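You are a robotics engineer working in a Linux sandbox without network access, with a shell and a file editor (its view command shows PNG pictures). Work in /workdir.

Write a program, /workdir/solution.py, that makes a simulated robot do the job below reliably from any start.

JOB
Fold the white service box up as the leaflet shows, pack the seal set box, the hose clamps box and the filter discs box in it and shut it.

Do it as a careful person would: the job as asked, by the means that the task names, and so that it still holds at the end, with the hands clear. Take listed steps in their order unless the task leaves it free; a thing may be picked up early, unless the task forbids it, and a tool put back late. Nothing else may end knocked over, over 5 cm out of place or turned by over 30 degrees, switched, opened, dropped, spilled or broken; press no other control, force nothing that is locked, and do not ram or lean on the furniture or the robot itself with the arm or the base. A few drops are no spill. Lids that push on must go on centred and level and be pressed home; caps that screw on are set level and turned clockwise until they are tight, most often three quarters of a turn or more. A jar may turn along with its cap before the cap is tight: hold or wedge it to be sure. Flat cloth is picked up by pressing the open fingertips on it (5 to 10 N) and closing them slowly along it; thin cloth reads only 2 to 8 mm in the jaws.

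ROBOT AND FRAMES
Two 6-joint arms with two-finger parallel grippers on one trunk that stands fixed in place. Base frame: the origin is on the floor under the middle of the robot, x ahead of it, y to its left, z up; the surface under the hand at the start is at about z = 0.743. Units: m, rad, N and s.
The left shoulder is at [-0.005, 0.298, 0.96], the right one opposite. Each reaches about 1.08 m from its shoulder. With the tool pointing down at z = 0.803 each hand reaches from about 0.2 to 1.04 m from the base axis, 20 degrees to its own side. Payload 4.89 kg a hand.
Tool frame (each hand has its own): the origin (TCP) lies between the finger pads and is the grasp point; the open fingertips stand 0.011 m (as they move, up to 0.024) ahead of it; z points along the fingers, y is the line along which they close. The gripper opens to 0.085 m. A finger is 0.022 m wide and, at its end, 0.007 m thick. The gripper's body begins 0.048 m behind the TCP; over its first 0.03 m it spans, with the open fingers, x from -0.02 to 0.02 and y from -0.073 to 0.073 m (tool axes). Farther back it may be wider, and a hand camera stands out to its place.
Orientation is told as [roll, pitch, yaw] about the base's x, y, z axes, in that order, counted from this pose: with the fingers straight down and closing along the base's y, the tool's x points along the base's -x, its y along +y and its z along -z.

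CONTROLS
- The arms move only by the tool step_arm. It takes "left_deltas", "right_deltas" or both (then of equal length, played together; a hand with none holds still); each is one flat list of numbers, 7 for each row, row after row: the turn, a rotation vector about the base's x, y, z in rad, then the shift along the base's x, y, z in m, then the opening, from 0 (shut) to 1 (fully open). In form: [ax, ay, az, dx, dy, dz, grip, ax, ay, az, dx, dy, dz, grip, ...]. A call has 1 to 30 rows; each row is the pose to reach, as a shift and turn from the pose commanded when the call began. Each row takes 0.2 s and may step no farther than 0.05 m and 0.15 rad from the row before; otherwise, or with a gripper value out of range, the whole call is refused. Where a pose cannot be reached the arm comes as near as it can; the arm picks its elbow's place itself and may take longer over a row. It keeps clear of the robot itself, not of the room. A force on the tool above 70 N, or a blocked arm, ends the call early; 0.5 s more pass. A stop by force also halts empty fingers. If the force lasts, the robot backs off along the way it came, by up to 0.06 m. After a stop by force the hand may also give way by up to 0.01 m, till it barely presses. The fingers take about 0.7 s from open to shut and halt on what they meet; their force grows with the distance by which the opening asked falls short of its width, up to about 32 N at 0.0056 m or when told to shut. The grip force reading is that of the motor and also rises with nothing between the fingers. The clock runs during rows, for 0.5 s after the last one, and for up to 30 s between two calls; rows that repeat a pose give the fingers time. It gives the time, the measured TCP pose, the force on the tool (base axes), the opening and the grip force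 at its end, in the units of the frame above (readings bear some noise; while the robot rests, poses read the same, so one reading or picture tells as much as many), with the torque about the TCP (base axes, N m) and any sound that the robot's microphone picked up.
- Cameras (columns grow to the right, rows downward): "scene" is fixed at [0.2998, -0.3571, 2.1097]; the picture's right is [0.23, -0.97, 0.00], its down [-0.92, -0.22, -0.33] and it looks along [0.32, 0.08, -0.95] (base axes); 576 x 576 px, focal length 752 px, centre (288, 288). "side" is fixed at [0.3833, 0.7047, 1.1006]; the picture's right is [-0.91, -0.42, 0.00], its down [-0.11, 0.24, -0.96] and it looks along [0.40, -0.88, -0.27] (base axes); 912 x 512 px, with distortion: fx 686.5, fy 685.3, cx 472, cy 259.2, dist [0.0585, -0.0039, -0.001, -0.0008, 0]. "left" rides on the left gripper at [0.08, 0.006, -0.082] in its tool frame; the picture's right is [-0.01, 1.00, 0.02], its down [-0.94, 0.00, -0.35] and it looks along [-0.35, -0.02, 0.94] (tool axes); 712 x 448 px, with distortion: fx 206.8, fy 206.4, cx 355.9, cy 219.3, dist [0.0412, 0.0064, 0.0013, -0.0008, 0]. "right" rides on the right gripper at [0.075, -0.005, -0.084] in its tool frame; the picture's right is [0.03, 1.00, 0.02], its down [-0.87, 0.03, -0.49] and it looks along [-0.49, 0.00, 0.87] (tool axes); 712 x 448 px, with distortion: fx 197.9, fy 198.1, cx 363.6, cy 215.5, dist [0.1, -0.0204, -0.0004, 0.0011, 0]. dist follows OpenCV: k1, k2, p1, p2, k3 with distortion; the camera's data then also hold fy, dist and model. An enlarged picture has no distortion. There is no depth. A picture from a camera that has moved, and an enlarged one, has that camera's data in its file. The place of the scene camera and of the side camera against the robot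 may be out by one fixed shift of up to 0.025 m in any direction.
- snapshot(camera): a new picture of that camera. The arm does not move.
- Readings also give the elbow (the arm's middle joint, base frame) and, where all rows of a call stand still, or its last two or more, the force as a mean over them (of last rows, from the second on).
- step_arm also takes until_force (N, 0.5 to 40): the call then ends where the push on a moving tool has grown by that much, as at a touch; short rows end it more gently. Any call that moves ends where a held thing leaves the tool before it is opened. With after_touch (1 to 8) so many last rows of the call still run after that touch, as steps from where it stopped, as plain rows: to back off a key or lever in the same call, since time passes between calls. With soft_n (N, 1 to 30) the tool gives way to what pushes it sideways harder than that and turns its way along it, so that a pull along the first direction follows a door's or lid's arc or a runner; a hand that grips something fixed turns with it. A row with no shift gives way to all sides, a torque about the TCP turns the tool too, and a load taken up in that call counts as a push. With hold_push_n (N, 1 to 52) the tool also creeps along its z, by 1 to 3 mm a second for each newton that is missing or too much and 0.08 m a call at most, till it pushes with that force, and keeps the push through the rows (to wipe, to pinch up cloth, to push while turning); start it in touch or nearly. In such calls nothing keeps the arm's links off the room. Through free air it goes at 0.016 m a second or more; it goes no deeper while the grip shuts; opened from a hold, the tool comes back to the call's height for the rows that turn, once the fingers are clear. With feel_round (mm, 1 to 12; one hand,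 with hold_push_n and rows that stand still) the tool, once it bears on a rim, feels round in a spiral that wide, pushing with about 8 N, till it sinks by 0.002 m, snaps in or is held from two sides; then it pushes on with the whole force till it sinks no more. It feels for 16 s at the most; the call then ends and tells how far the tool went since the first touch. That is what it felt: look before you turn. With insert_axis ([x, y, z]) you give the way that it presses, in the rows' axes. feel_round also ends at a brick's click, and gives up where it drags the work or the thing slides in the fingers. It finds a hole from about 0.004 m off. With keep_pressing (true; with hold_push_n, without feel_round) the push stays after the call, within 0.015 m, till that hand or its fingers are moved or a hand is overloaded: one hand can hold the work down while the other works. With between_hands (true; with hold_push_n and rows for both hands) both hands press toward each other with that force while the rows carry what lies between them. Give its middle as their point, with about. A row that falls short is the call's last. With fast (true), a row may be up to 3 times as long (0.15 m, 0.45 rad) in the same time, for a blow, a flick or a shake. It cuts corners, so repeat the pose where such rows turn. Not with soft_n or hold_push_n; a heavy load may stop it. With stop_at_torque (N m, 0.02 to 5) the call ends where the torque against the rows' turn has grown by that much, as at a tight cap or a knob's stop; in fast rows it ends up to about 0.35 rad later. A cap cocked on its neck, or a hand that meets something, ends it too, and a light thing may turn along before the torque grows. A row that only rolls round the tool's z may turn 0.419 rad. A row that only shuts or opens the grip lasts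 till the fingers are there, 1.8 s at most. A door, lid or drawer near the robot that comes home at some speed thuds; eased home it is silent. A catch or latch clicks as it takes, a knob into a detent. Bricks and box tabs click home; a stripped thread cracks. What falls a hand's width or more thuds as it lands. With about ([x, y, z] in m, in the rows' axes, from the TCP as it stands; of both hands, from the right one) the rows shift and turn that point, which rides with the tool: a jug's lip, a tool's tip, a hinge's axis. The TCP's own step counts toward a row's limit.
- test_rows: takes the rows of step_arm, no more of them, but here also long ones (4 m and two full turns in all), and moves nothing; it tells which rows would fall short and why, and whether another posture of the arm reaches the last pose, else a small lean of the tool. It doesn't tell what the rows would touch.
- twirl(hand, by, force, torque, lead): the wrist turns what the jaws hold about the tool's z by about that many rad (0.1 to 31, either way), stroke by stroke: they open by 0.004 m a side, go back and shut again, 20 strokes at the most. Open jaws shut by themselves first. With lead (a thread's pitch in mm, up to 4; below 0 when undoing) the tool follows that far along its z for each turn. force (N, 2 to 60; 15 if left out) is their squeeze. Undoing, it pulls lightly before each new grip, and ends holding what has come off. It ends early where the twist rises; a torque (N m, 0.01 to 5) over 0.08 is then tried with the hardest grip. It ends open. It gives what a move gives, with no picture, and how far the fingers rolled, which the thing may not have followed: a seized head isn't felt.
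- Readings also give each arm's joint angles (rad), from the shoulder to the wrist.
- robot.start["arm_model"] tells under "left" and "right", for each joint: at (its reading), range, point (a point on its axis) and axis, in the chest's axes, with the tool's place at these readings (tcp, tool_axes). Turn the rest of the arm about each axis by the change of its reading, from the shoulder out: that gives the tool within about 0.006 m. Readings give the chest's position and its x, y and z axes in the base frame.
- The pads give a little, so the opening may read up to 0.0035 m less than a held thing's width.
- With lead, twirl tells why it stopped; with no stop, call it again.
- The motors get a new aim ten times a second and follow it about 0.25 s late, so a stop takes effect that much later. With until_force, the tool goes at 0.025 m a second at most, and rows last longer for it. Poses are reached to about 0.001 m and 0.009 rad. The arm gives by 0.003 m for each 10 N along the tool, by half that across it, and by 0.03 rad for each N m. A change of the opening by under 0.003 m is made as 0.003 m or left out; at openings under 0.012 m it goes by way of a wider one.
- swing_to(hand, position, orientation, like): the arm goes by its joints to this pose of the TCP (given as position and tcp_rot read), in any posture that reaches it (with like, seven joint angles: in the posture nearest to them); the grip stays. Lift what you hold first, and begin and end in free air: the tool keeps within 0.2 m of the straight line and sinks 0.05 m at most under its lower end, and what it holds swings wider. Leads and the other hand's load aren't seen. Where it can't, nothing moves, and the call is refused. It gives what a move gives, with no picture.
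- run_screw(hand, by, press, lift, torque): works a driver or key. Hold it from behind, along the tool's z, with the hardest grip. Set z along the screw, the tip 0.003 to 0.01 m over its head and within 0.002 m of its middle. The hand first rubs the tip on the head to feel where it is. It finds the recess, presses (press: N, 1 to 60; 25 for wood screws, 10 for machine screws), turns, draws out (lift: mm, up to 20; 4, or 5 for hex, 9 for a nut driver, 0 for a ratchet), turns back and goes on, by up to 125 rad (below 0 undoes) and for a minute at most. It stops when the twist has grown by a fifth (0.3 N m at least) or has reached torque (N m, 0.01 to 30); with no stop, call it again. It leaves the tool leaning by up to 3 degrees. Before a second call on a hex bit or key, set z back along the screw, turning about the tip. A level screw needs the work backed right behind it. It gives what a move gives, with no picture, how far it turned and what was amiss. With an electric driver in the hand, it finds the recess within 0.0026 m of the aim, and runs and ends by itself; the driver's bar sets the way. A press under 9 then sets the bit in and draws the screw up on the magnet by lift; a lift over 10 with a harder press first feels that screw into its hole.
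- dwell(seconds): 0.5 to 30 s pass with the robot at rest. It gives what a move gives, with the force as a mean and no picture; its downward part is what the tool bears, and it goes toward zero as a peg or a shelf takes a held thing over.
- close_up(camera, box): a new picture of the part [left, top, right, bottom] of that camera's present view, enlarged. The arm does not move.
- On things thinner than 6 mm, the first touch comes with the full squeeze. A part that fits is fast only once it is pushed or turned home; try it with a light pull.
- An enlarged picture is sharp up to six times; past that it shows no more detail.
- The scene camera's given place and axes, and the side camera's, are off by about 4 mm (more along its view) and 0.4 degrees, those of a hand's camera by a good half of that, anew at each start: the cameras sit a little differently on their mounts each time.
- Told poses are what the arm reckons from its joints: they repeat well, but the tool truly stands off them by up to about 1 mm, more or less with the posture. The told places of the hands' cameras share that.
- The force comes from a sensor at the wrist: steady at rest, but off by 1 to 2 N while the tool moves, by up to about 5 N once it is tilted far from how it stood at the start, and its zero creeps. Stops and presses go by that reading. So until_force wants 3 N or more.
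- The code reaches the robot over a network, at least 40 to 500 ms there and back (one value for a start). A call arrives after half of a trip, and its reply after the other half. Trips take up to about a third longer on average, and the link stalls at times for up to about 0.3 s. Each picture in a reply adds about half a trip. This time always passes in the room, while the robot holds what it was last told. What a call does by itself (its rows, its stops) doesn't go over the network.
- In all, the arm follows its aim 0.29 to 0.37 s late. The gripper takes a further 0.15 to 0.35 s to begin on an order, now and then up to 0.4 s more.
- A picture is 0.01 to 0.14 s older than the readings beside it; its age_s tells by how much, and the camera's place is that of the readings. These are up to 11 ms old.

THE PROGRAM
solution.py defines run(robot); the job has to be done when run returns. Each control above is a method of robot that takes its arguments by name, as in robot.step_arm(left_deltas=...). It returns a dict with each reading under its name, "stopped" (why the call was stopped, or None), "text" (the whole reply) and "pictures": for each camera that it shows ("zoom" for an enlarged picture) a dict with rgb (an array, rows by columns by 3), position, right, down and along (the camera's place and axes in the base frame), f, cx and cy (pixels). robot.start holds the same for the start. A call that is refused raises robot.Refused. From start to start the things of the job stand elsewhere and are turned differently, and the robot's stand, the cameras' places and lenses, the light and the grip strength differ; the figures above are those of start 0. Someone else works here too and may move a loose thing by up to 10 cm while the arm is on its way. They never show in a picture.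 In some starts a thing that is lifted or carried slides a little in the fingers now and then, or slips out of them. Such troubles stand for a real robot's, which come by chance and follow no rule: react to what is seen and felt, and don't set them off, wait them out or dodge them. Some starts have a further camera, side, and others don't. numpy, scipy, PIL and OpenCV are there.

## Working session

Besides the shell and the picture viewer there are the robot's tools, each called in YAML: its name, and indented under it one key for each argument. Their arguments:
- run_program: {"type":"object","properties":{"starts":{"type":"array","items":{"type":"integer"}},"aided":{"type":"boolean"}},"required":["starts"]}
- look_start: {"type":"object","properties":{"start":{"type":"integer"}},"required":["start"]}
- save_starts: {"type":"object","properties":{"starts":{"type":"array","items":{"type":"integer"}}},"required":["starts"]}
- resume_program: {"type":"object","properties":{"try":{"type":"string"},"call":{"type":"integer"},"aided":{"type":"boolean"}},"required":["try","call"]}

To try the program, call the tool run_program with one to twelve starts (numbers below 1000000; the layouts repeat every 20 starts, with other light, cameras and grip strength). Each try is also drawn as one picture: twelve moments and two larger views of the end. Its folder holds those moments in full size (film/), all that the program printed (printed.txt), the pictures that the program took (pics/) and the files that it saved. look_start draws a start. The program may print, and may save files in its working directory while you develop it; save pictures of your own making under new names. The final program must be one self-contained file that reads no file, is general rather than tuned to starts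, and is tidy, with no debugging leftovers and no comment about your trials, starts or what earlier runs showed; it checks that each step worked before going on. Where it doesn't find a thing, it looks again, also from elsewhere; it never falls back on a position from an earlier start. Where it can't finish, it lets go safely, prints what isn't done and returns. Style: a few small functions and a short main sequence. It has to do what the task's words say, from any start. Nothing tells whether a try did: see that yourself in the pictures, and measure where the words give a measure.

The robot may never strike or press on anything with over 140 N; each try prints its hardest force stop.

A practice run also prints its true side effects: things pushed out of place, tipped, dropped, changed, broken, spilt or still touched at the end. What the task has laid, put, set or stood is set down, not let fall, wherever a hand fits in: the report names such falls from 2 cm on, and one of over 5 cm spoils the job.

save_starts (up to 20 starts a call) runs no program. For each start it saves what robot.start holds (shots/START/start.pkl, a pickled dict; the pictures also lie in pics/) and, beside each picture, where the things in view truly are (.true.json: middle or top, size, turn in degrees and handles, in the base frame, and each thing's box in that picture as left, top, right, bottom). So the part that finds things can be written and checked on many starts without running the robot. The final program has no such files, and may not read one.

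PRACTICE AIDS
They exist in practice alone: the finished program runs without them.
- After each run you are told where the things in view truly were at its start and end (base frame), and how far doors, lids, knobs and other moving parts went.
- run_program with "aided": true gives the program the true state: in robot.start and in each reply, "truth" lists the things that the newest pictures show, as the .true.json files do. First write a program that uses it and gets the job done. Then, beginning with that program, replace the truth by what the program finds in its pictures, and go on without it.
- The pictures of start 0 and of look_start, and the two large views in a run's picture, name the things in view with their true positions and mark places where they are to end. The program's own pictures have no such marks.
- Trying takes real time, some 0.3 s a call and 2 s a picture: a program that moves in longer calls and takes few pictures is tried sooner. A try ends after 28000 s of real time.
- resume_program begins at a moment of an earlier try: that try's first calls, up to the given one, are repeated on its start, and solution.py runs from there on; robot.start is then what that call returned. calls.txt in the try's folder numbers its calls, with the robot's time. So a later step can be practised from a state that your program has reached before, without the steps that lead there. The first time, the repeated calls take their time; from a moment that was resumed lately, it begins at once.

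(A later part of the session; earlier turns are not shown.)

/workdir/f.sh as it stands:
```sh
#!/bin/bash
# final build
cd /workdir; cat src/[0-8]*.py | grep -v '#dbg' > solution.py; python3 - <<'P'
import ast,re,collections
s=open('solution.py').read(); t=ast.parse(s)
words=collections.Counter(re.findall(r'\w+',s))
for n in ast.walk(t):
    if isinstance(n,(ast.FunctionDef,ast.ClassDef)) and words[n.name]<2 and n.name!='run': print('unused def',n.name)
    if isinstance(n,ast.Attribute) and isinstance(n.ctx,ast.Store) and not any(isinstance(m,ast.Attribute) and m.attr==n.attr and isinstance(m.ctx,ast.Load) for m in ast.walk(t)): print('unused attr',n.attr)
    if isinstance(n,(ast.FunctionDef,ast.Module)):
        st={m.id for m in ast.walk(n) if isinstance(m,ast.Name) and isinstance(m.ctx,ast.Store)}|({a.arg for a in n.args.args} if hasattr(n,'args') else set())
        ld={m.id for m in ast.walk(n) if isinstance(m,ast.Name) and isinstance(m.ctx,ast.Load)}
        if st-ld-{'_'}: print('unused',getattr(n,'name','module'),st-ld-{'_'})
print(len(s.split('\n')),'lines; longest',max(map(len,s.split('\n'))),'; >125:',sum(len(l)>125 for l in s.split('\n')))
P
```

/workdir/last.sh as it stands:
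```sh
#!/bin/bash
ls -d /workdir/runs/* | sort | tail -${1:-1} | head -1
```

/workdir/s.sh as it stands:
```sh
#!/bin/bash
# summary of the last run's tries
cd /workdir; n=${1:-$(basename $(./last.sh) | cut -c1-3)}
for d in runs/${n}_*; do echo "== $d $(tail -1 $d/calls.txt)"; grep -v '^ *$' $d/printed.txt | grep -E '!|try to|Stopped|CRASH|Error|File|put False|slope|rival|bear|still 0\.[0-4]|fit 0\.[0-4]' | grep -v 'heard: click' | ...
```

run_program:
  starts: [46,51,53,55,56,64]
  aided: true

```text
start 46: the program ran to its end; ended at 1189 s after 478 calls; force stops 0; side effects: none; picture: runs/083_start46/film.png
truly, at the start (base frame, m): white service box middle [0.66, -0.043, 0.734], turned 7.0 degrees; seal set box middle [0.753, -0.327, 0.741], turned 141.0 degrees; white service box inside top [0.66, -0.042, 0.735], turned 7.0 degrees; hose clamps box middle [0.726, -0.457, 0.741], turned -166.0 degrees; filter discs box middle [0.648, -0.353, 0.742], turned -34.0 degrees; white service box back wall middle [0.646, 0.065, 0.734], turned to -0.0 degrees (shut 90.0, open 0.0); white service box lid middle [0.633, 0.168, 0.734], turned to 0.0 degrees (shut 90.0, open 0.0); white service box left back ear middle [0.524, 0.043, 0.734], turned to 0.0 degrees (shut 90.0, open 0.0); white service box left lid wing middle [0.522, 0.158, 0.734], turned to 0.0 degrees (shut 90.0, open 0.0); white service box left side middle [0.537, -0.059, 0.734], turned to 0.0 degrees (shut 90.0, open 0.0); white service box right lid wing middle [0.743, 0.186, 0.734], turned to 0.0 degrees (shut 90.0, open 0.0); white service box right back ear middle [0.77, 0.074, 0.734], turned to 0.0 degrees (shut 90.0, open 0.0); white service box lid flap middle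 [0.62, 0.267, 0.734], turned to -0.0 degrees (shut 90.0, open 0.0); white service box right side middle [0.783, -0.028, 0.734], turned to -0.0 degrees (shut 90.0, open 0.0); white service box front wall middle [0.674, -0.152, 0.734], turned to -0.0 degrees (shut 90.0, open 0.0); white service box left front ear middle [0.55, -0.161, 0.734], turned to -0.0 degrees (shut 90.0, open 0.0)
truly, at the end (base frame, m): white service box middle [0.616, 0.036, 0.734], turned -4.0 degrees; seal set box middle [0.566, 0.042, 0.744], turned -93.0 degrees; white service box inside top [0.616, 0.038, 0.735], turned -4.0 degrees; hose clamps box middle [0.645, 0.071, 0.744], turned 176.0 degrees; filter discs box middle [0.638, 0.01, 0.745], turned 176.0 degrees; white service box lid middle [0.616, 0.043, 0.796], turned to 93.5 degrees (shut 90.0, open 0.0); white service box back wall middle [0.621, 0.113, 0.766], turned to 88.9 degrees (shut 90.0, open 0.0); white service box left back ear middle [0.559, 0.113, 0.766], turned to 92.0 degrees (shut 90.0, open 0.0); white service box right back ear middle [0.683, 0.105, 0.766], turned to 89.5 degrees (shut 90.0, open 0.0); white service box left lid wing middle [0.531, 0.046, 0.771], turned to 93.6 degrees (shut 90.0, open 0.0); white service box right lid wing middle [0.701, 0.034, 0.771], turned to 94.7 degrees (shut 90.0, open 0.0); white service box wall top middle [0.611, -0.037, 0.799], turned to 89.0 degrees (shut 90.0, open 0.0); white service box left side middle [0.524, 0.043, 0.766], turned to 89.7 degrees (shut 90.0, open 0.0); white service box right side middle [0.707, 0.03, 0.766], turned to 89.6 degrees (shut 90.0, open 0.0); white service box lid flap middle [0.611, -0.029, 0.765], turned to 86.5 degrees (shut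 90.0, open 0.0); white service box inner wall middle [0.611, -0.033, 0.767], turned to 90.3 degrees (shut 90.0, open 0.0)
truly, parts that move: white service box back wall turns from 90 (shut) to 0 (open) degrees: -0 at the start, -0 to 90.4 on the way, 88.9 at the end; white service box lid turns from 90 (shut) to 0 (open) degrees: 0 at the start, -0.5 to 93.5 on the way, 93.5 at the end; white service box left back ear turns from 90 (shut) to 0 (open) degrees: 0 at the start, -45.9 to 160.6 on the way, 92 at the end; white service box left lid wing turns from 90 (shut) to 0 (open) degrees: 0 at the start, 0 to 159.7 on the way, 93.6 at the end; white service box left side turns from 90 (shut) to 0 (open) degrees: 0 at the start, 0 to 151.5 on the way, 89.7 at the end; white service box right lid wing turns from 90 (shut) to 0 (open) degrees: 0 at the start, 0 to 161.5 on the way, 94.7 at the end; white service box right back ear turns from 90 (shut) to 0 (open) degrees: 0 at the start, -38 to 158 on the way, 89.5 at the end; white service box lid flap turns from 90 (shut) to 0 (open) degrees: -0 at the start, -0 to 110.9 on the way, 86.5 at the end

start 51: the program ran to its end; ended at 1223 s after 438 calls; force stops 0; side effects: none; picture: runs/083_start51/film.png
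truly, at the start (base frame, m): white service box middle [0.691, 0.121, 0.745], turned -8.0 degrees; seal set box middle [0.711, -0.23, 0.753], turned -87.0 degrees; white service box inside top [0.691, 0.123, 0.746], turned -8.0 degrees; hose clamps box middle [0.804, -0.129, 0.753], turned -159.0 degrees; filter discs box middle [0.864, -0.046, 0.752], turned 101.0 degrees; white service box left back ear middle [0.583, 0.241, 0.745], turned to 0.0 degrees (shut 90.0, open 0.0); white service box left side middle [0.568, 0.139, 0.745], turned to -0.0 degrees (shut 90.0, open 0.0); white service box inner wall middle [0.664, -0.057, 0.745], turned to -0.0 degrees (shut 90.0, open 0.0); white service box left lid wing middle [0.612, 0.352, 0.745], turned to 0.0 degrees (shut 90.0, open 0.0); white service box left front ear middle [0.553, 0.038, 0.745], turned to -0.0 degrees (shut 90.0, open 0.0); white service box wall top middle [0.669, -0.022, 0.745], turned to -0.0 degrees (shut 90.0, open 0.0); white service box back wall middle [0.706, 0.229, 0.745], turned to -0.0 degrees (shut 90.0, open 0.0); white service box front wall middle [0.675, 0.013, 0.745], turned to -0.0 degrees (shut 90.0, open 0.0); white service box lid middle [0.721, 0.332, 0.745], turned to -0.0 degrees (shut 90.0, open 0.0); white service box right front ear middle [0.798, 0.002, 0.745], turned to -0.0 degrees (shut 90.0, open 0.0)
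truly, at the end (base frame, m): white service box middle [0.582, 0.125, 0.745], turned 11.0 degrees; seal set box middle [0.541, 0.118, 0.756], turned 101.0 degrees; white service box inside top [0.582, 0.126, 0.746], turned 11.0 degrees; hose clamps box middle [0.604, 0.161, 0.756], turned -170.0 degrees; filter discs box middle [0.613, 0.106, 0.755], turned -79.0 degrees; white service box lid middle [0.581, 0.132, 0.807], turned to 94.2 degrees (shut 90.0, open 0.0); white service box back wall middle [0.568, 0.201, 0.777], turned to 88.2 degrees (shut 90.0, open 0.0); white service box right back ear middle [0.63, 0.208, 0.777], turned to 89.7 degrees (shut 90.0, open 0.0); white service box left back ear middle [0.508, 0.185, 0.777], turned to 89.6 degrees (shut 90.0, open 0.0); white service box right lid wing middle [0.666, 0.145, 0.782], turned to 91.7 degrees (shut 90.0, open 0.0); white service box left lid wing middle [0.496, 0.113, 0.782], turned to 91.6 degrees (shut 90.0, open 0.0); white service box wall top middle [0.596, 0.052, 0.81], turned to 89.3 degrees (shut 90.0, open 0.0); white service box right side middle [0.672, 0.141, 0.777], turned to 89.7 degrees (shut 90.0, open 0.0); white service box left side middle [0.492, 0.108, 0.777], turned to 89.7 degrees (shut 90.0, open 0.0); white service box lid flap middle [0.594, 0.061, 0.776], turned to 85.7 degrees (shut 90.0, open 0.0); white service box inner wall middle [0.595, 0.056, 0.778], turned to 90.1 degrees (shut 90.0, open 0.0)
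truly, parts that move: white service box left back ear turns from 90 (shut) to 0 (open) degrees: 0 at the start, -47.6 to 159.4 on the way, 89.6 at the end; white service box left side turns from 90 (shut) to 0 (open) degrees: -0 at the start, -0 to 152 on the way, 89.7 at the end; white service box inner wall turns from 90 (shut) to 0 (open) degrees: -0 at the start, -0 to 109.3 on the way, 90.1 at the end; white service box left lid wing turns from 90 (shut) to 0 (open) degrees: 0 at the start, 0 to 161.3 on the way, 91.6 at the end; white service box left front ear turns from 90 (shut) to 0 (open) degrees: -0 at the start, -47.7 to 158.3 on the way, 89.6 at the end; white service box wall top turns from 90 (shut) to 0 (open) degrees: -0 at the start, -0 to 96.5 on the way, 89.3 at the end; white service box back wall turns from 90 (shut) to 0 (open) degrees: -0 at the start, -0 to 90.5 on the way, 88.2 at the end; white service box front wall turns from 90 (shut) to 0 (open) degrees: -0 at the start, -0 to 90.5 on the way, 89.6 at the end

start 53: the program ran to its end; ended at 1326 s after 569 calls; force stops 0; side effects: none; picture: runs/083_start53/film.png
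truly, at the start (base frame, m): white service box middle [0.744, 0.125, 0.732], turned -2.0 degrees; seal set box middle [0.673, -0.241, 0.74], turned -151.0 degrees; white service box inside top [0.744, 0.127, 0.733], turned -2.0 degrees; hose clamps box middle [0.9, -0.269, 0.739], turned -39.0 degrees; filter discs box middle [0.767, -0.209, 0.739], turned 77.0 degrees; white service box left side middle [0.62, 0.129, 0.732], turned to -0.0 degrees (shut 90.0, open 0.0); white service box left back ear middle [0.623, 0.231, 0.732], turned to 0.0 degrees (shut 90.0, open 0.0); white service box left front ear middle [0.617, 0.026, 0.732], turned to -0.0 degrees (shut 90.0, open 0.0); white service box back wall middle [0.747, 0.234, 0.732], turned to -0.0 degrees (shut 90.0, open 0.0); white service box front wall middle [0.741, 0.016, 0.732], turned to -0.0 degrees (shut 90.0, open 0.0); white service box left lid wing middle [0.638, 0.345, 0.732], turned to 0.0 degrees (shut 90.0, open 0.0); white service box wall top middle [0.739, -0.02, 0.732], turned to -0.0 degrees (shut 90.0, open 0.0); white service box inner wall middle [0.738, -0.055, 0.732], turned to -0.0 degrees (shut 90.0, open 0.0); white service box lid middle [0.75, 0.338, 0.732], turned to -0.0 degrees (shut 90.0, open 0.0); white service box right side middle [0.868, 0.122, 0.732], turned to -0.0 degrees (shut 90.0, open 0.0); white service box right back ear middle [0.871, 0.224, 0.732], turned to 0.0 degrees (shut 90.0, open 0.0)
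truly, at the end (base frame, m): white service box middle [0.65, 0.1, 0.732], turned 7.0 degrees; seal set box middle [0.604, 0.094, 0.743], turned -82.0 degrees; white service box inside top [0.65, 0.101, 0.733], turned 7.0 degrees; hose clamps box middle [0.674, 0.138, 0.742], turned 7.0 degrees; filter discs box middle [0.679, 0.079, 0.742], turned -83.0 degrees; white service box lid middle [0.649, 0.106, 0.794], turned to 93.7 degrees (shut 90.0, open 0.0); white service box back wall middle [0.641, 0.177, 0.764], turned to 88.4 degrees (shut 90.0, open 0.0); white service box right back ear middle [0.703, 0.179, 0.764], turned to 92.0 degrees (shut 90.0, open 0.0); white service box left back ear middle [0.58, 0.164, 0.764], turned to 92.1 degrees (shut 90.0, open 0.0); white service box left lid wing middle [0.566, 0.094, 0.77], turned to 95.5 degrees (shut 90.0, open 0.0); white service box right lid wing middle [0.734, 0.114, 0.77], turned to 95.2 degrees (shut 90.0, open 0.0); white service box wall top middle [0.659, 0.027, 0.797], turned to 89.7 degrees (shut 90.0, open 0.0); white service box left side middle [0.559, 0.089, 0.764], turned to 90.1 degrees (shut 90.0, open 0.0); white service box right side middle [0.741, 0.11, 0.764], turned to 89.7 degrees (shut 90.0, open 0.0); white service box lid flap middle [0.658, 0.035, 0.764], turned to 86.3 degrees (shut 90.0, open 0.0); white service box inner wall middle [0.658, 0.03, 0.765], turned to 89.6 degrees (shut 90.0, open 0.0)
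truly, parts that move: white service box left side turns from 90 (shut) to 0 (open) degrees: -0 at the start, -0 to 151.3 on the way, 90.1 at the end; white service box left back ear turns from 90 (shut) to 0 (open) degrees: 0 at the start, -45 to 160.1 on the way, 92.1 at the end; white service box left front ear turns from 90 (shut) to 0 (open) degrees: -0 at the start, -45.1 to 159.8 on the way, 89.6 at the end; white service box back wall turns from 90 (shut) to 0 (open) degrees: -0 at the start, -0 to 90.4 on the way, 88.4 at the end; white service box front wall turns from 90 (shut) to 0 (open) degrees: -0 at the start, -0 to 90.5 on the way, 89.6 at the end; white service box left lid wing turns from 90 (shut) to 0 (open) degrees: 0 at the start, 0 to 162.9 on the way, 95.5 at the end; white service box wall top turns from 90 (shut) to 0 (open) degrees: -0 at the start, -0 to 97.8 on the way, 89.7 at the end; white service box inner wall turns from 90 (shut) to 0 (open) degrees: -0 at the start, -0 to 108.8 on the way, 89.6 at the end

start 55: the program ran to its end; ended at 1235 s after 492 calls; force stops 0; side effects: none; picture: runs/083_start55/film.png
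truly, at the start (base frame, m): white service box middle [0.576, 0.096, 0.733], turned 158.0 degrees; seal set box middle [0.482, -0.33, 0.74], turned -141.0 degrees; white service box inside top [0.576, 0.095, 0.734], turned 158.0 degrees; hose clamps box middle [0.524, -0.446, 0.74], turned 78.0 degrees; filter discs box middle [0.652, -0.414, 0.74], turned 48.0 degrees; white service box back wall middle [0.535, -0.005, 0.733], turned to -0.0 degrees (shut 90.0, open 0.0); white service box left back ear middle [0.652, -0.046, 0.733], turned to 0.0 degrees (shut 90.0, open 0.0); white service box left side middle [0.691, 0.049, 0.733], turned to -0.0 degrees (shut 90.0, open 0.0); white service box right back ear middle [0.423, 0.048, 0.733], turned to 0.0 degrees (shut 90.0, open 0.0); white service box lid middle [0.496, -0.101, 0.733], turned to 0.0 degrees (shut 90.0, open 0.0); white service box right side middle [0.461, 0.143, 0.733], turned to -0.0 degrees (shut 90.0, open 0.0); white service box left lid wing middle [0.598, -0.147, 0.733], turned to 0.0 degrees (shut 90.0, open 0.0); white service box front wall middle [0.618, 0.197, 0.733], turned to -0.0 degrees (shut 90.0, open 0.0); white service box right lid wing middle [0.391, -0.062, 0.733], turned to 0.0 degrees (shut 90.0, open 0.0); white service box lid flap middle [0.458, -0.193, 0.733], turned to -0.0 degrees (shut 90.0, open 0.0); white service box left front ear middle [0.73, 0.144, 0.733], turned to -0.0 degrees (shut 90.0, open 0.0)
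truly, at the end (base frame, m): white service box middle [0.535, 0.218, 0.733], turned -178.0 degrees; seal set box middle [0.484, 0.216, 0.743], turned 93.0 degrees; white service box inside top [0.535, 0.216, 0.734], turned -178.0 degrees; hose clamps box middle [0.566, 0.187, 0.743], turned -178.0 degrees; filter discs box middle [0.559, 0.245, 0.743], turned -88.0 degrees; white service box lid middle [0.535, 0.211, 0.795], turned to 93.9 degrees (shut 90.0, open 0.0); white service box back wall middle [0.538, 0.14, 0.765], turned to 88.3 degrees (shut 90.0, open 0.0); white service box right back ear middle [0.476, 0.143, 0.765], turned to 91.4 degrees (shut 90.0, open 0.0); white service box left back ear middle [0.6, 0.148, 0.765], turned to 91.4 degrees (shut 90.0, open 0.0); white service box right lid wing middle [0.45, 0.21, 0.77], turned to 93.9 degrees (shut 90.0, open 0.0); white service box left lid wing middle [0.62, 0.217, 0.77], turned to 94.4 degrees (shut 90.0, open 0.0); white service box wall top middle [0.532, 0.291, 0.798], turned to 89.7 degrees (shut 90.0, open 0.0); white service box right side middle [0.444, 0.214, 0.765], turned to 90.1 degrees (shut 90.0, open 0.0); white service box left side middle [0.627, 0.221, 0.765], turned to 89.7 degrees (shut 90.0, open 0.0); white service box lid flap middle [0.532, 0.283, 0.764], turned to 86.0 degrees (shut 90.0, open 0.0); white service box inner wall middle [0.532, 0.287, 0.766], turned to 89.7 degrees (shut 90.0, open 0.0)
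truly, parts that move: white service box back wall turns from 90 (shut) to 0 (open) degrees: -0 at the start, -0 to 90.4 on the way, 88.3 at the end; white service box left back ear turns from 90 (shut) to 0 (open) degrees: 0 at the start, -37.3 to 160.6 on the way, 91.4 at the end; white service box left side turns from 90 (shut) to 0 (open) degrees: -0 at the start, -0 to 149.4 on the way, 89.7 at the end; white service box right back ear turns from 90 (shut) to 0 (open) degrees: 0 at the start, -44.2 to 159.2 on the way, 91.4 at the end; white service box lid turns from 90 (shut) to 0 (open) degrees: 0 at the start, -0.1 to 93.9 on the way, 93.9 at the end; white service box right side turns from 90 (shut) to 0 (open) degrees: -0 at the start, -0 to 151.1 on the way, 90.1 at the end; white service box left lid wing turns from 90 (shut) to 0 (open) degrees: 0 at the start, 0 to 160.8 on the way, 94.4 at the end; white service box front wall turns from 90 (shut) to 0 (open) degrees: -0 at the start, -0 to 90.5 on the way, 89.6 at the end

start 56: the program ran to its end; ended at 1174 s after 457 calls; force stops 0; side effects: none; picture: runs/083_start56/film.png
truly, at the start (base frame, m): white service box middle [0.553, 0.05, 0.75], turned 5.0 degrees; seal set box middle [0.832, -0.101, 0.756], turned 94.0 degrees; white service box inside top [0.553, 0.051, 0.751], turned 5.0 degrees; hose clamps box middle [0.688, -0.184, 0.757], turned 161.0 degrees; filter discs box middle [0.582, -0.233, 0.757], turned 113.0 degrees; white service box back wall middle [0.543, 0.158, 0.75], turned to -0.0 degrees (shut 90.0, open 0.0); white service box lid middle [0.533, 0.262, 0.75], turned to -0.0 degrees (shut 90.0, open 0.0); white service box right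 lid wing middle [0.644, 0.276, 0.75], turned to 0.0 degrees (shut 90.0, open 0.0); white service box right back ear middle [0.667, 0.163, 0.75], turned to 0.0 degrees (shut 90.0, open 0.0); white service box lid flap middle [0.524, 0.361, 0.75], turned to -0.0 degrees (shut 90.0, open 0.0); white service box left lid wing middle [0.422, 0.255, 0.75], turned to 0.0 degrees (shut 90.0, open 0.0); white service box right side middle [0.676, 0.061, 0.75], turned to -0.0 degrees (shut 90.0, open 0.0); white service box left back ear middle [0.42, 0.14, 0.75], turned to 0.0 degrees (shut 90.0, open 0.0); white service box inner wall middle [0.569, -0.13, 0.75], turned to -0.0 degrees (shut 90.0, open 0.0); white service box wall top middle [0.566, -0.095, 0.75], turned to -0.0 degrees (shut 90.0, open 0.0); white service box left side middle [0.429, 0.038, 0.75], turned to -0.0 degrees (shut 90.0, open 0.0)
truly, at the end (base frame, m): white service box middle [0.596, 0.125, 0.75], turned 12.0 degrees; seal set box middle [0.544, 0.116, 0.759], turned 102.0 degrees; white service box inside top [0.595, 0.126, 0.751], turned 12.0 degrees; hose clamps box middle [0.616, 0.165, 0.76], turned -168.0 degrees; filter discs box middle [0.625, 0.106, 0.76], turned -78.0 degrees; white service box lid middle [0.594, 0.132, 0.813], turned to 93.3 degrees (shut 90.0, open 0.0); white service box back wall middle [0.58, 0.201, 0.782], turned to 88.2 degrees (shut 90.0, open 0.0); white service box left back ear middle [0.52, 0.184, 0.782], turned to 89.9 degrees (shut 90.0, open 0.0); white service box right back ear middle [0.642, 0.209, 0.782], turned to 89.9 degrees (shut 90.0, open 0.0); white service box wall top middle [0.611, 0.053, 0.815], turned to 88.8 degrees (shut 90.0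, open 0.0); white service box left lid wing middle [0.512, 0.112, 0.788], turned to 94.7 degrees (shut 90.0, open 0.0); white service box right lid wing middle [0.678, 0.146, 0.788], turned to 95.1 degrees (shut 90.0, open 0.0); white service box left side middle [0.506, 0.106, 0.782], turned to 89.5 degrees (shut 90.0, open 0.0); white service box right side middle [0.686, 0.143, 0.782], turned to 89.6 degrees (shut 90.0, open 0.0); white service box lid flap middle [0.609, 0.061, 0.783], turned to 86.6 degrees (shut 90.0, open 0.0); white service box front wall middle [0.611, 0.05, 0.782], turned to 89.6 degrees (shut 90.0, open 0.0)
truly, parts that move: white service box back wall turns from 90 (shut) to 0 (open) degrees: -0 at the start, -0 to 90.4 on the way, 88.2 at the end; white service box lid turns from 90 (shut) to 0 (open) degrees: -0 at the start, -0.4 to 93.3 on the way, 93.3 at the end; white service box right lid wing turns from 90 (shut) to 0 (open) degrees: 0 at the start, 0 to 162 on the way, 95.1 at the end; white service box right back ear turns from 90 (shut) to 0 (open) degrees: 0 at the start, -33.7 to 159.8 on the way, 89.9 at the end; white service box lid flap turns from 90 (shut) to 0 (open) degrees: -0 at the start, -0 to 112 on the way, 86.6 at the end; white service box left lid wing turns from 90 (shut) to 0 (open) degrees: 0 at the start, 0 to 161.5 on the way, 94.7 at the end; white service box right side turns from 90 (shut) to 0 (open) degrees: -0 at the start, -0 to 148.5 on the way, 89.6 at the end; white service box left back ear turns from 90 (shut) to 0 (open) degrees: 0 at the start, -38.2 to 159.3 on the way, 89.9 at the end

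start 64: the program ran to its end; ended at 1277 s after 541 calls; force stops 0; side effects: none; picture: runs/083_start64/film.png
truly, at the start (base frame, m): white service box middle [0.518, 0.146, 0.75], turned 33.0 degrees; seal set box middle [0.624, -0.171, 0.757], turned -28.0 degrees; white service box inside top [0.517, 0.147, 0.751], turned 33.0 degrees; hose clamps box middle [0.773, -0.23, 0.758], turned 124.0 degrees; filter discs box middle [0.624, -0.262, 0.757], turned -9.0 degrees; white service box right side middle [0.622, 0.213, 0.75], turned to -0.0 degrees (shut 90.0, open 0.0); white service box right back ear middle [0.566, 0.299, 0.75], turned to 0.0 degrees (shut 90.0, open 0.0); white service box right front ear middle [0.678, 0.127, 0.75], turned to -0.0 degrees (shut 90.0, open 0.0); leaflet middle [0.812, 0.465, 0.881], turned -72.0 degrees; white service box back wall middle [0.459, 0.237, 0.75], turned to -0.0 degrees (shut 90.0, open 0.0); white service box right lid wing middle [0.494, 0.388, 0.75], turned to 0.0 degrees (shut 90.0, open 0.0); white service box inner wall middle [0.617, -0.006, 0.75], turned to -0.0 degrees (shut 90.0, open 0.0); white service box front wall middle [0.578, 0.054, 0.75], turned to -0.0 degrees (shut 90.0, open 0.0); white service box wall top middle [0.597, 0.024, 0.75], turned to -0.0 degrees (shut 90.0, open 0.0); white service box left front ear middle [0.47, -0.008, 0.75], turned to -0.0 degrees (shut 90.0, open 0.0); white service box lid middle [0.402, 0.324, 0.75], turned to -0.0 degrees (shut 90.0, open 0.0)
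truly, at the end (base frame, m): white service box middle [0.576, 0.142, 0.75], turned 14.0 degrees; seal set box middle [0.529, 0.131, 0.76], turned -76.0 degrees; white service box inside top [0.576, 0.144, 0.751], turned 14.0 degrees; hose clamps box middle [0.596, 0.181, 0.761], turned 13.0 degrees; filter discs box middle [0.609, 0.123, 0.76], turned -167.0 degrees; white service box lid middle [0.574, 0.149, 0.812], turned to 94.0 degrees (shut 90.0, open 0.0); white service box back wall middle [0.557, 0.217, 0.782], turned to 88.3 degrees (shut 90.0, open 0.0); white service box right back ear middle [0.619, 0.228, 0.782], turned to 90.0 degrees (shut 90.0, open 0.0); white service box left back ear middle [0.498, 0.198, 0.782], turned to 91.0 degrees (shut 90.0, open 0.0); white service box wall top middle [0.594, 0.071, 0.815], turned to 88.4 degrees (shut 90.0, open 0.0); white service box right lid wing middle [0.658, 0.167, 0.787], turned to 94.1 degrees (shut 90.0, open 0.0); white service box left lid wing middle [0.493, 0.126, 0.787], turned to 95.0 degrees (shut 90.0, open 0.0); white service box right side middle [0.665, 0.164, 0.782], turned to 89.6 degrees (shut 90.0, open 0.0); white service box left side middle [0.487, 0.12, 0.782], turned to 89.8 degrees (shut 90.0, open 0.0); white service box lid flap middle [0.592, 0.079, 0.781], turned to 85.9 degrees (shut 90.0, open 0.0); white service box front wall middle [0.594, 0.068, 0.782], turned to 89.6 degrees (shut 90.0, open 0.0)
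truly, parts that move: white service box right side turns from 90 (shut) to 0 (open) degrees: -0 at the start, -0 to 148.5 on the way, 89.6 at the end; white service box right back ear turns from 90 (shut) to 0 (open) degrees: 0 at the start, -33.7 to 162.2 on the way, 90 at the end; white service box right front ear turns from 90 (shut) to 0 (open) degrees: -0 at the start, -33.7 to 161.1 on the way, 89.6 at the end; white service box back wall turns from 90 (shut) to 0 (open) degrees: -0 at the start, -0 to 90.5 on the way, 88.3 at the end; white service box right lid wing turns from 90 (shut) to 0 (open) degrees: 0 at the start, 0 to 160.5 on the way, 94.1 at the end; white service box inner wall turns from 90 (shut) to 0 (open) degrees: -0 at the start, -0 to 109.8 on the way, 90.9 at the end; white service box front wall turns from 90 (shut) to 0 (open) degrees: -0 at the start, -0 to 90.4 on the way, 89.6 at the end; white service box wall top turns from 90 (shut) to 0 (open) degrees: -0 at the start, -0 to 96.8 on the way, 88.4 at the end
```

```bash
cd /workdir && ./s.sh | sed 's/; the commanded.*//' | head -50
```

```text
== runs/083_start46 478 1189.2 s snapshot
   slope -2.0 0.99016243
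== runs/083_start51 438 1222.9 s snapshot
   ! 147 stopped in row 23 (right hand): the held thing left the tool
   slope -3.0 0.9655684
== runs/083_start53 569 1326.1 s snapshot
   ! 148 stopped in row 23 (right hand): the held thing left the tool
   slope -2.5 0.9850126
== runs/083_start55 492 1235.0 s snapshot
   still 0.48 [-2.   0.2  0. ]
   slope -2.5 0.9906002
== runs/083_start56 457 1174.0 s snapshot
   ! 150 stopped in row 5 (right hand): the held thing left the tool
   slope -2.0 0.9786318
== runs/083_start64 541 1276.5 s snapshot
[32] look fit 0.22 moved [-5.3 -2. ] err [ 19.6 -23.6] -11.2
   rival 1.00 [-28.5  16.7   0. ]
   slope -2.5 0.9878724
```

```bash
cd /workdir && rm -rf keep/src_083; cp -r src keep/src_083; ./f.sh; cat src/60_shut.py src/45_cartons.py | grep -v '#dbg'; grep -n '#' solution.py
```

```text
1355 lines; longest 122 ; >125: 0


SPRUNG_OPEN = {'back': 48, 'lid': 40, 'flap': 65}


def on_rim(box, lean, depth=0):
    """The pose with the shut fingertips on the front wall's outer edge."""
    return box.pose([0, -78, 68.2 - depth], leaning(-Y, lean), -Y)


def behind(box, point, lean=45):
    """The pose with the shut fingers' forward edge at a point of the lid's outside."""
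    return box.pose(point + leaning(Y, 90 + lean) * HALF_FINGER, leaning(Y, lean), Y)


def on_hinge(box, slope, radius, depth=0):
    """The pose with the shut fingertips flat on the lid when it stands open by this slope."""
    return box.pose(LID.point(180 - slope, radius) - Z * depth, leaning(Y, min(slope, 45)), Y)


def on_flap(box, slope, fold, radius=42):
    """The pose with the shut fingers' edge on the flap's outside."""
    flap = Crease(LID.point(180 - slope, LID.length, 0), -Y, FLAP.length)
    point = flap.point(slope - fold, radius, -1.5)
    return box.pose(point + leaning(-Y, 115) * HALF_FINGER, leaning(-Y, 25), -Y)


def swing_lid(rig, box):
    """Swings the lid over the tray, which the other hand holds, and pins it at its hinge."""
    hand, holder = box.lid_hand, box.front_hand
    bear_on(rig, box, holder, on_rim(box, 10), 20)
    if not still_there(rig, box):
        raise Failed('the box has moved')
    travel(rig, box, hand, behind(box, BACK.point(12, 235), 30), 230)
    rig.move(hand, *[behind(box, BACK.point(a, np.interp(a, [40, 55, 80], [190, 145, 100])))
                     for a in np.linspace(14, 91, 26)])
    box.folds.update(SPRUNG_OPEN)
    rig.move(holder, *[on_rim(box, *values) for values in np.linspace([10, 6], [42, 3], 10)])
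    rig.move(hand, *[behind(box, LID.point(a, 38)) for a in np.linspace(92, 135, 12)])
    rig.move(hand, *[on_hinge(box, *values) for values in np.linspace([45, 27], [30, 15], 10)],
             on_hinge(box, 30, 11, 3), on_hinge(box, 30, 11, 8), step=2)


def tuck_flap(rig, box):
    hand, holder = box.front_hand, box.lid_hand
    away = lambda *by: rig.told[hand].shifted(box.axes @ by)
    rig.move(hand, away(0, -12, 8), box.pose([0, -133, 80], leaning(-Y, 35), -Y),
             on_flap(box, 30, 30, 85), on_flap(box, 30, 30), step=15)
    rig.move(hand, *[on_flap(box, 30, fold, np.interp(fold, [55, 110], [48, 40])) for fold in np.linspace(34, 110, 19)])
    slopes = np.linspace(29, 12, 18)
    rig.follow({holder: [on_hinge(box, slope, 11, 8) for slope in slopes],
                hand: [on_flap(box, slope, np.interp(slope, [12, 20], [100, 110]), np.interp(slope, [12, 22], [17, 40]))
                       for slope in slopes]})
    rig.move(hand, away(0, -15, 5), away(0, -15, 50), step=12)


def press_lid(rig, box):
    hand, holder = box.front_hand, box.lid_hand
    over = lambda z: box.pose([0, -50, z], leaning(-Y, 15), -Y)
    travel(rig, box, hand, over(135), 135)
    rig.move(hand, over(105), step=12)
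    rig.move(hand, over(65), step=3, until_force=20)
    rig.move(holder, rig.told[holder].shifted(Z * 40), step=8)
    rig.wait(6)
    rig.move(hand, over(135), step=4)


def lid_slope(rig, box):
    """How far the lid stands open: the slope at which its print looks alike from two places; 90 where none does."""
    stand_by(rig, box, box.front_hand)
    views = [look_at(rig, box, box.lid_hand, Z * 66, leaning(Y, lean), -X, 190) for lean in (0, 25)]

    def likeness(slope):
        face = np.array([LID.point(180 - slope, radius) for radius in range(15, 130, 2)])
        face = box.world(face + np.arange(-72, 73, 2)[:, None, None] * X)
        reds = [view.colours(face)[..., 0] for view in views]
        first, second = [np.nan_to_num(red - ndimage.gaussian_filter(red, 4, radius=6)).ravel() for red in reds]
        return first @ second / np.sqrt((first @ first) * (second @ second) + 1e-9)

    slope = max(np.arange(-6, 50, 0.5), key=likeness)
    return slope if likeness(slope) > 0.5 else 90


def shut(rig, box):
    if box.folds['lid'] < 70:
        for hand in HANDS:
            stand_by(rig, box, hand)
        if box.folds['lid'] < 20:
            inspect(rig, box, box.lid_hand, 60)
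            stand_by(rig, box, box.lid_hand)
        else:
            inspect(rig, box, box.front_hand, -20, SPRUNG_OPEN)
        swing_lid(rig, box)
        tuck_flap(rig, box)
    else:
        stand_by(rig, box, box.lid_hand)
    press_lid(rig, box)
    slope = lid_slope(rig, box)
    box.folds['lid'] = max(90 - slope, SPRUNG_OPEN['lid'])
    return slope < 2.5


CARTON_HEIGHT = 18
# For each small box: two blends of log red, green and blue that its colour raises, and its rough size.
CARTONS = {'seal set box': ([[-1, 1, 0], [-0.4, 1.4, -1]], (75, 50)),
           'hose clamps box': ([[-0.7, 0, 0.7], [0, -1.4, 1.4]], (70, 45)),
           'filter discs box': ([[1.2, -1.2, 0], [1.4, -0.4, -1]], (55, 50))}


class Carton:
    """A small box that lies flat: the place under its middle, the direction of its length, its size."""

    def __init__(self, foot, heading, size):
        self.foot, self.heading, self.size = np.array(foot), heading, np.array(size)

    def distance(self, points):
        """How far these points lie outside it, seen from above."""
        beyond = np.abs(((points - self.foot) @ turn(Z, self.heading))[..., :2]) - self.size / 2
        return np.linalg.norm(beyond.clip(0), axis=-1) + beyond.max(-1).clip(max=0)


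def patch_of_colour(view, name, grid):
    """The point of the grid around which the picture shows this small box's colour; None where it doesn't."""
    strength = (view.colours(grid) @ np.transpose(CARTONS[name][0])).min(-1)
    strength = ndimage.uniform_filter(np.nan_to_num(strength - np.nanmedian(strength).clip(0)), 9)
    return grid.reshape(-1, 3)[strength.argmax()] if strength.max() > 0.16 else None


def fit_carton(view, name, patch):
    """The small box around a patch of its colour, from its outline on the table; None where that doesn't fit."""
    size, span = np.array(CARTONS[name][1]), np.arange(-75, 75, 1.5)
    grid = level_grid(Box(patch, 0), span, span).reshape(-1, 3)
    colours = view.colours(grid)
    seen = np.isfinite(colours[:, 0])
    grid, hues = grid[seen], colours[seen] @ np.transpose([*CARTONS[name][0], GREYNESS])
    hues -= np.median(hues, 0)
    coloured, white = hues[:, :2].min(1).clip(0), hues[:, 2].clip(0)
    cover = np.interp(coloured / np.percentile(coloured, 97) + white / 0.45, [0.18, 0.65], [0, 1])
    rays = (grid - view.position) / (view.position[2] - patch[2])
    layers = grid + rays * np.linspace(0, CARTON_HEIGHT, 3)[:, None, None]
    carton = lambda values: Carton(patch + [*values[:2], -CARTON_HEIGHT], values[2], size + values[3:])

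    def misfit(values, blur):
        inside = 0.5 - 0.5 * np.tanh(carton(values).distance(layers).min(0) / blur)
        return np.concatenate([inside - cover, values[3:] * blur / 4, [values[3] * size[1] / size[0] - values[4]]])

    fit = lambda values, blur: optimize.least_squares(misfit, values, args=(blur,), xtol=1e-3, ftol=1e-4, method='lm')
    best = min((fit(fit([0, 0, heading, 0, 0], 4).x, 1) for heading in range(10, 180, 45)), key=lambda found: found.cost)
    found = carton(best.x)
    filled = cover[found.distance(grid) < 0].sum() * 1.5 ** 2 / found.size.prod()
    return found if filled > 0.65 and np.abs(found.size / size - 1).max() < 0.2 else None


def look_down(rig, x, y):
    return look_at(rig, rig.table, 'right', np.array([x, y, 0]), Z, -X, 300)


def carton_on_table(rig, box, view, name):
    """This small box, where the picture shows it on the table outside the tray."""
    grid = level_grid(rig.table, np.arange(-20, 520, 3), np.arange(20 - TABLE_WIDTH, -300, 3), CARTON_HEIGHT)
    grid[Carton(box.origin, box.heading, (190, 160)).distance(grid) < 0] = -1e5
    patch = patch_of_colour(view, name, grid)
    return None if patch is None else fit_carton(view, name, patch)


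def cartons_on_table(rig, box, view, names=CARTONS):
    found = {name: carton_on_table(rig, box, view, name) for name in names}
    return {name: carton for name, carton in found.items() if carton}


def find_cartons(rig, box, name):
    """The small boxes on the table, from the first outlook that shows this one."""
    for x, y in ((180, -850), (290, -850), (80, -850), (180, -650), (180, -450), (330, -700)):
        cartons = cartons_on_table(rig, box, look_down(rig, x, y))
        if name in cartons:
            return cartons
    raise Failed(f'the {name} was not found')
207:# Blends of log red, green and blue that tell card from wood; shadows hardly change the second.
957:# For each small box: two blends of log red, green and blue that its colour raises, and its rough size.
1033:# Where each small box is set down in the tray, where the hand's camera is then, and toward which wall it is pushed.
```

run_program:
  starts: [100,101,102,103,104,105,106,107,108,109]

```text
start 100: the program ran to its end; ended at 1404 s after 541 calls; force stops 0; side effects: none; picture: runs/084_start100/film.png
truly, at the start (base frame, m): white service box middle [0.679, -0.151, 0.745], turned -32.0 degrees; seal set box middle [0.77, -0.555, 0.752], turned -166.0 degrees; white service box inside top [0.68, -0.149, 0.746], turned -32.0 degrees; hose clamps box middle [0.725, -0.455, 0.753], turned 131.0 degrees; filter discs box middle [0.6, -0.465, 0.752], turned 48.0 degrees; white service box left side middle [0.573, -0.086, 0.745], turned to -0.0 degrees (shut 90.0, open 0.0); white service box left front ear middle [0.519, -0.173, 0.745], turned to -0.0 degrees (shut 90.0, open 0.0); white service box left back ear middle [0.627, 0.002, 0.745], turned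 to 0.0 degrees (shut 90.0, open 0.0); white service box front wall middle [0.621, -0.244, 0.745], turned to -0.0 degrees (shut 90.0, open 0.0); white service box wall top middle [0.602, -0.274, 0.745], turned to -0.0 degrees (shut 90.0, open 0.0); white service box back wall middle [0.736, -0.058, 0.745], turned to -0.0 degrees (shut 90.0, open 0.0); white service box left lid wing middle [0.698, 0.092, 0.745], turned to 0.0 degrees (shut 90.0, open 0.0); white service box inner wall middle [0.584, -0.304, 0.745], turned to -0.0 degrees (shut 90.0, open 0.0); white service box lid middle [0.791, 0.031, 0.745], turned to -0.0 degrees (shut 90.0, open 0.0); white service box right side middle [0.784, -0.216, 0.745], turned to -0.0 degrees (shut 90.0, open 0.0); white service box right front ear middle [0.73, -0.303, 0.745], turned to -0.0 degrees (shut 90.0, open 0.0)
truly, at the end (base frame, m): white service box middle [0.692, 0.051, 0.745], turned -14.0 degrees; seal set box middle [0.645, 0.066, 0.755], turned -103.0 degrees; white service box inside top [0.692, 0.053, 0.746], turned -14.0 degrees; hose clamps box middle [0.727, 0.076, 0.756], turned 166.0 degrees; filter discs box middle [0.711, 0.026, 0.755], turned -104.0 degrees; white service box lid middle [0.693, 0.057, 0.807], turned to 93.1 degrees (shut 90.0, open 0.0); white service box back wall middle [0.711, 0.126, 0.778], turned to 89.2 degrees (shut 90.0, open 0.0); white service box left back ear middle [0.649, 0.137, 0.778], turned to 90.8 degrees (shut 90.0, open 0.0); white service box right back ear middle [0.77, 0.106, 0.778], turned to 92.2 degrees (shut 90.0, open 0.0); white service box wall top middle [0.662, -0.072, 0.789], turned to 53.5 degrees (shut 90.0, open 0.0); white service box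 inner wall middle [0.669, -0.044, 0.805], turned to 64.9 degrees (shut 90.0, open 0.0); white service box left lid wing middle [0.611, 0.075, 0.782], turned to 95.1 degrees (shut 90.0, open 0.0); white service box right lid wing middle [0.775, 0.034, 0.782], turned to 94.9 degrees (shut 90.0, open 0.0); white service box left side middle [0.603, 0.073, 0.778], turned to 89.6 degrees (shut 90.0, open 0.0); white service box right side middle [0.781, 0.029, 0.778], turned to 89.6 degrees (shut 90.0, open 0.0); white service box front wall middle [0.668, -0.048, 0.765], turned to 38.7 degrees (shut 90.0, open 0.0)
truly, parts that move: white service box left side turns from 90 (shut) to 0 (open) degrees: -0 at the start, -0 to 150.6 on the way, 89.6 at the end; white service box left front ear turns from 90 (shut) to 0 (open) degrees: -0 at the start, -42.6 to 161.3 on the way, 85.7 at the end; white service box left back ear turns from 90 (shut) to 0 (open) degrees: 0 at the start, -42.5 to 160 on the way, 90.8 at the end; white service box front wall turns from 90 (shut) to 0 (open) degrees: -0 at the start, -0 to 90.5 on the way, 38.7 at the end; white service box wall top turns from 90 (shut) to 0 (open) degrees: -0 at the start, -0 to 92.5 on the way, 53.5 at the end; white service box back wall turns from 90 (shut) to 0 (open) degrees: -0 at the start, -0 to 90.5 on the way, 89.2 at the end; white service box left lid wing turns from 90 (shut) to 0 (open) degrees: 0 at the start, 0 to 161.9 on the way, 95.1 at the end; white service box inner wall turns from 90 (shut) to 0 (open) degrees: -0 at the start, -0 to 110.3 on the way, 64.9 at the end
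The box is folded, packed and shut.

start 101: the program ran to its end; ended at 1123 s after 435 calls; force stops 0; side effects: none; picture: runs/084_start101/film.png
truly, at the start (base frame, m): white service box middle [0.452, -0.092, 0.741], turned -25.0 degrees; seal set box middle [0.629, -0.43, 0.748], turned -105.0 degrees; white service box inside top [0.453, -0.091, 0.742], turned -25.0 degrees; hose clamps box middle [0.481, -0.509, 0.748], turned -125.0 degrees; filter discs box middle [0.547, -0.635, 0.749], turned 88.0 degrees; white service box right back ear middle [0.608, -0.052, 0.741], turned to 0.0 degrees (shut 90.0, open 0.0); white service box right side middle [0.564, -0.145, 0.741], turned to -0.0 degrees (shut 90.0, open 0.0); white service box back wall middle [0.498, 0.007, 0.741], turned to -0.0 degrees (shut 90.0, open 0.0); white service box right front ear middle [0.52, -0.238, 0.741], turned to -0.0 degrees (shut 90.0, open 0.0); white service box right lid wing middle [0.645, 0.056, 0.741], turned to 0.0 degrees (shut 90.0, open 0.0); white service box lid middle [0.543, 0.101, 0.741], turned to -0.0 degrees (shut 90.0, open 0.0); white service box front wall middle [0.405, -0.191, 0.741], turned to -0.0 degrees (shut 90.0, open 0.0); white service box wall top middle [0.39, -0.224, 0.741], turned to -0.0 degrees (shut 90.0, open 0.0); white service box left back ear middle [0.384, 0.053, 0.741], turned to 0.0 degrees (shut 90.0, open 0.0); white service box left side middle [0.34, -0.039, 0.741], turned to -0.0 degrees (shut 90.0, open 0.0); white service box inner wall middle [0.375, -0.256, 0.741], turned to -0.0 degrees (shut 90.0, open 0.0)
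truly, at the end (base frame, m): white service box middle [0.459, -0.076, 0.741], turned -6.0 degrees; seal set box middle [0.405, -0.069, 0.751], turned 84.0 degrees; white service box inside top [0.459, -0.074, 0.742], turned -6.0 degrees; hose clamps box middle [0.49, -0.042, 0.751], turned -6.0 degrees; filter discs box middle [0.479, -0.103, 0.752], turned -97.0 degrees; white service box lid middle [0.46, -0.069, 0.802], turned to 94.4 degrees (shut 90.0, open 0.0); white service box back wall middle [0.468, 0.002, 0.773], turned to 88.2 degrees (shut 90.0, open 0.0); white service box right back ear middle [0.529, -0.009, 0.773], turned to 89.5 degrees (shut 90.0, open 0.0); white service box left back ear middle [0.406, 0.004, 0.773], turned to 89.5 degrees (shut 90.0, open 0.0); white service box right lid wing middle [0.545, -0.08, 0.778], turned to 94.1 degrees (shut 90.0, open 0.0); white service box left lid wing middle [0.375, -0.062, 0.778], turned to 94.2 degrees (shut 90.0, open 0.0); white service box wall top middle [0.451, -0.149, 0.806], turned to 90.9 degrees (shut 90.0, open 0.0); white service box right side middle [0.55, -0.085, 0.773], turned to 90.1 degrees (shut 90.0, open 0.0); white service box left side middle [0.368, -0.066, 0.773], turned to 90.0 degrees (shut 90.0, open 0.0); white service box lid flap middle [0.452, -0.14, 0.771], turned to 85.4 degrees (shut 90.0, open 0.0); white service box inner wall middle [0.452, -0.145, 0.773], turned to 88.4 degrees (shut 90.0, open 0.0)
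truly, parts that move: white service box right back ear turns from 90 (shut) to 0 (open) degrees: 0 at the start, -45.4 to 160.8 on the way, 89.5 at the end; white service box right side turns from 90 (shut) to 0 (open) degrees: -0 at the start, -0 to 151.4 on the way, 90.1 at the end; white service box back wall turns from 90 (shut) to 0 (open) degrees: -0 at the start, -0 to 90.5 on the way, 88.2 at the end; white service box right front ear turns from 90 (shut) to 0 (open) degrees: -0 at the start, -45.4 to 158.8 on the way, 89.6 at the end; white service box right lid wing turns from 90 (shut) to 0 (open) degrees: 0 at the start, 0 to 161.7 on the way, 94.1 at the end; white service box lid turns from 90 (shut) to 0 (open) degrees: -0 at the start, -0 to 94.5 on the way, 94.4 at the end; white service box front wall turns from 90 (shut) to 0 (open) degrees: -0 at the start, -0 to 90.4 on the way, 89.6 at the end; white service box wall top turns from 90 (shut) to 0 (open) degrees: -0 at the start, -0 to 98 on the way, 90.9 at the end
The box is folded, packed and shut.

start 102: the program ran to its end; ended at 1223 s after 491 calls; force stops 0; side effects: none; picture: runs/084_start102/film.png
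truly, at the start (base frame, m): white service box middle [0.732, -0.122, 0.732], turned -3.0 degrees; seal set box middle [0.639, -0.434, 0.74], turned -177.0 degrees; white service box inside top [0.732, -0.121, 0.734], turned -3.0 degrees; hose clamps box middle [0.809, -0.402, 0.739], turned 60.0 degrees; filter discs box middle [0.549, -0.335, 0.739], turned -91.0 degrees; white service box left back ear middle [0.613, -0.014, 0.732], turned to 0.0 degrees (shut 90.0, open 0.0); white service box left side middle [0.608, -0.116, 0.732], turned to -0.0 degrees (shut 90.0, open 0.0); white service box left lid wing middle [0.631, 0.1, 0.732], turned to 0.0 degrees (shut 90.0, open 0.0); white service box back wall middle [0.737, -0.013, 0.732], turned to -0.0 degrees (shut 90.0, open 0.0); white service box left front ear middle [0.603, -0.219, 0.732], turned to -0.0 degrees (shut 90.0, open 0.0); white service box lid middle [0.742, 0.091, 0.732], turned to -0.0 degrees (shut 90.0, open 0.0); white service box front wall middle [0.727, -0.231, 0.732], turned to -0.0 degrees (shut 90.0, open 0.0); white service box inner wall middle [0.723, -0.303, 0.732], turned to -0.0 degrees (shut 90.0, open 0.0); white service box wall top middle [0.725, -0.267, 0.732], turned to -0.0 degrees (shut 90.0, open 0.0); white service box lid flap middle [0.747, 0.19, 0.732], turned to -0.0 degrees (shut 90.0, open 0.0); white service box right back ear middle [0.861, -0.026, 0.732], turned to 0.0 degrees (shut 90.0, open 0.0)
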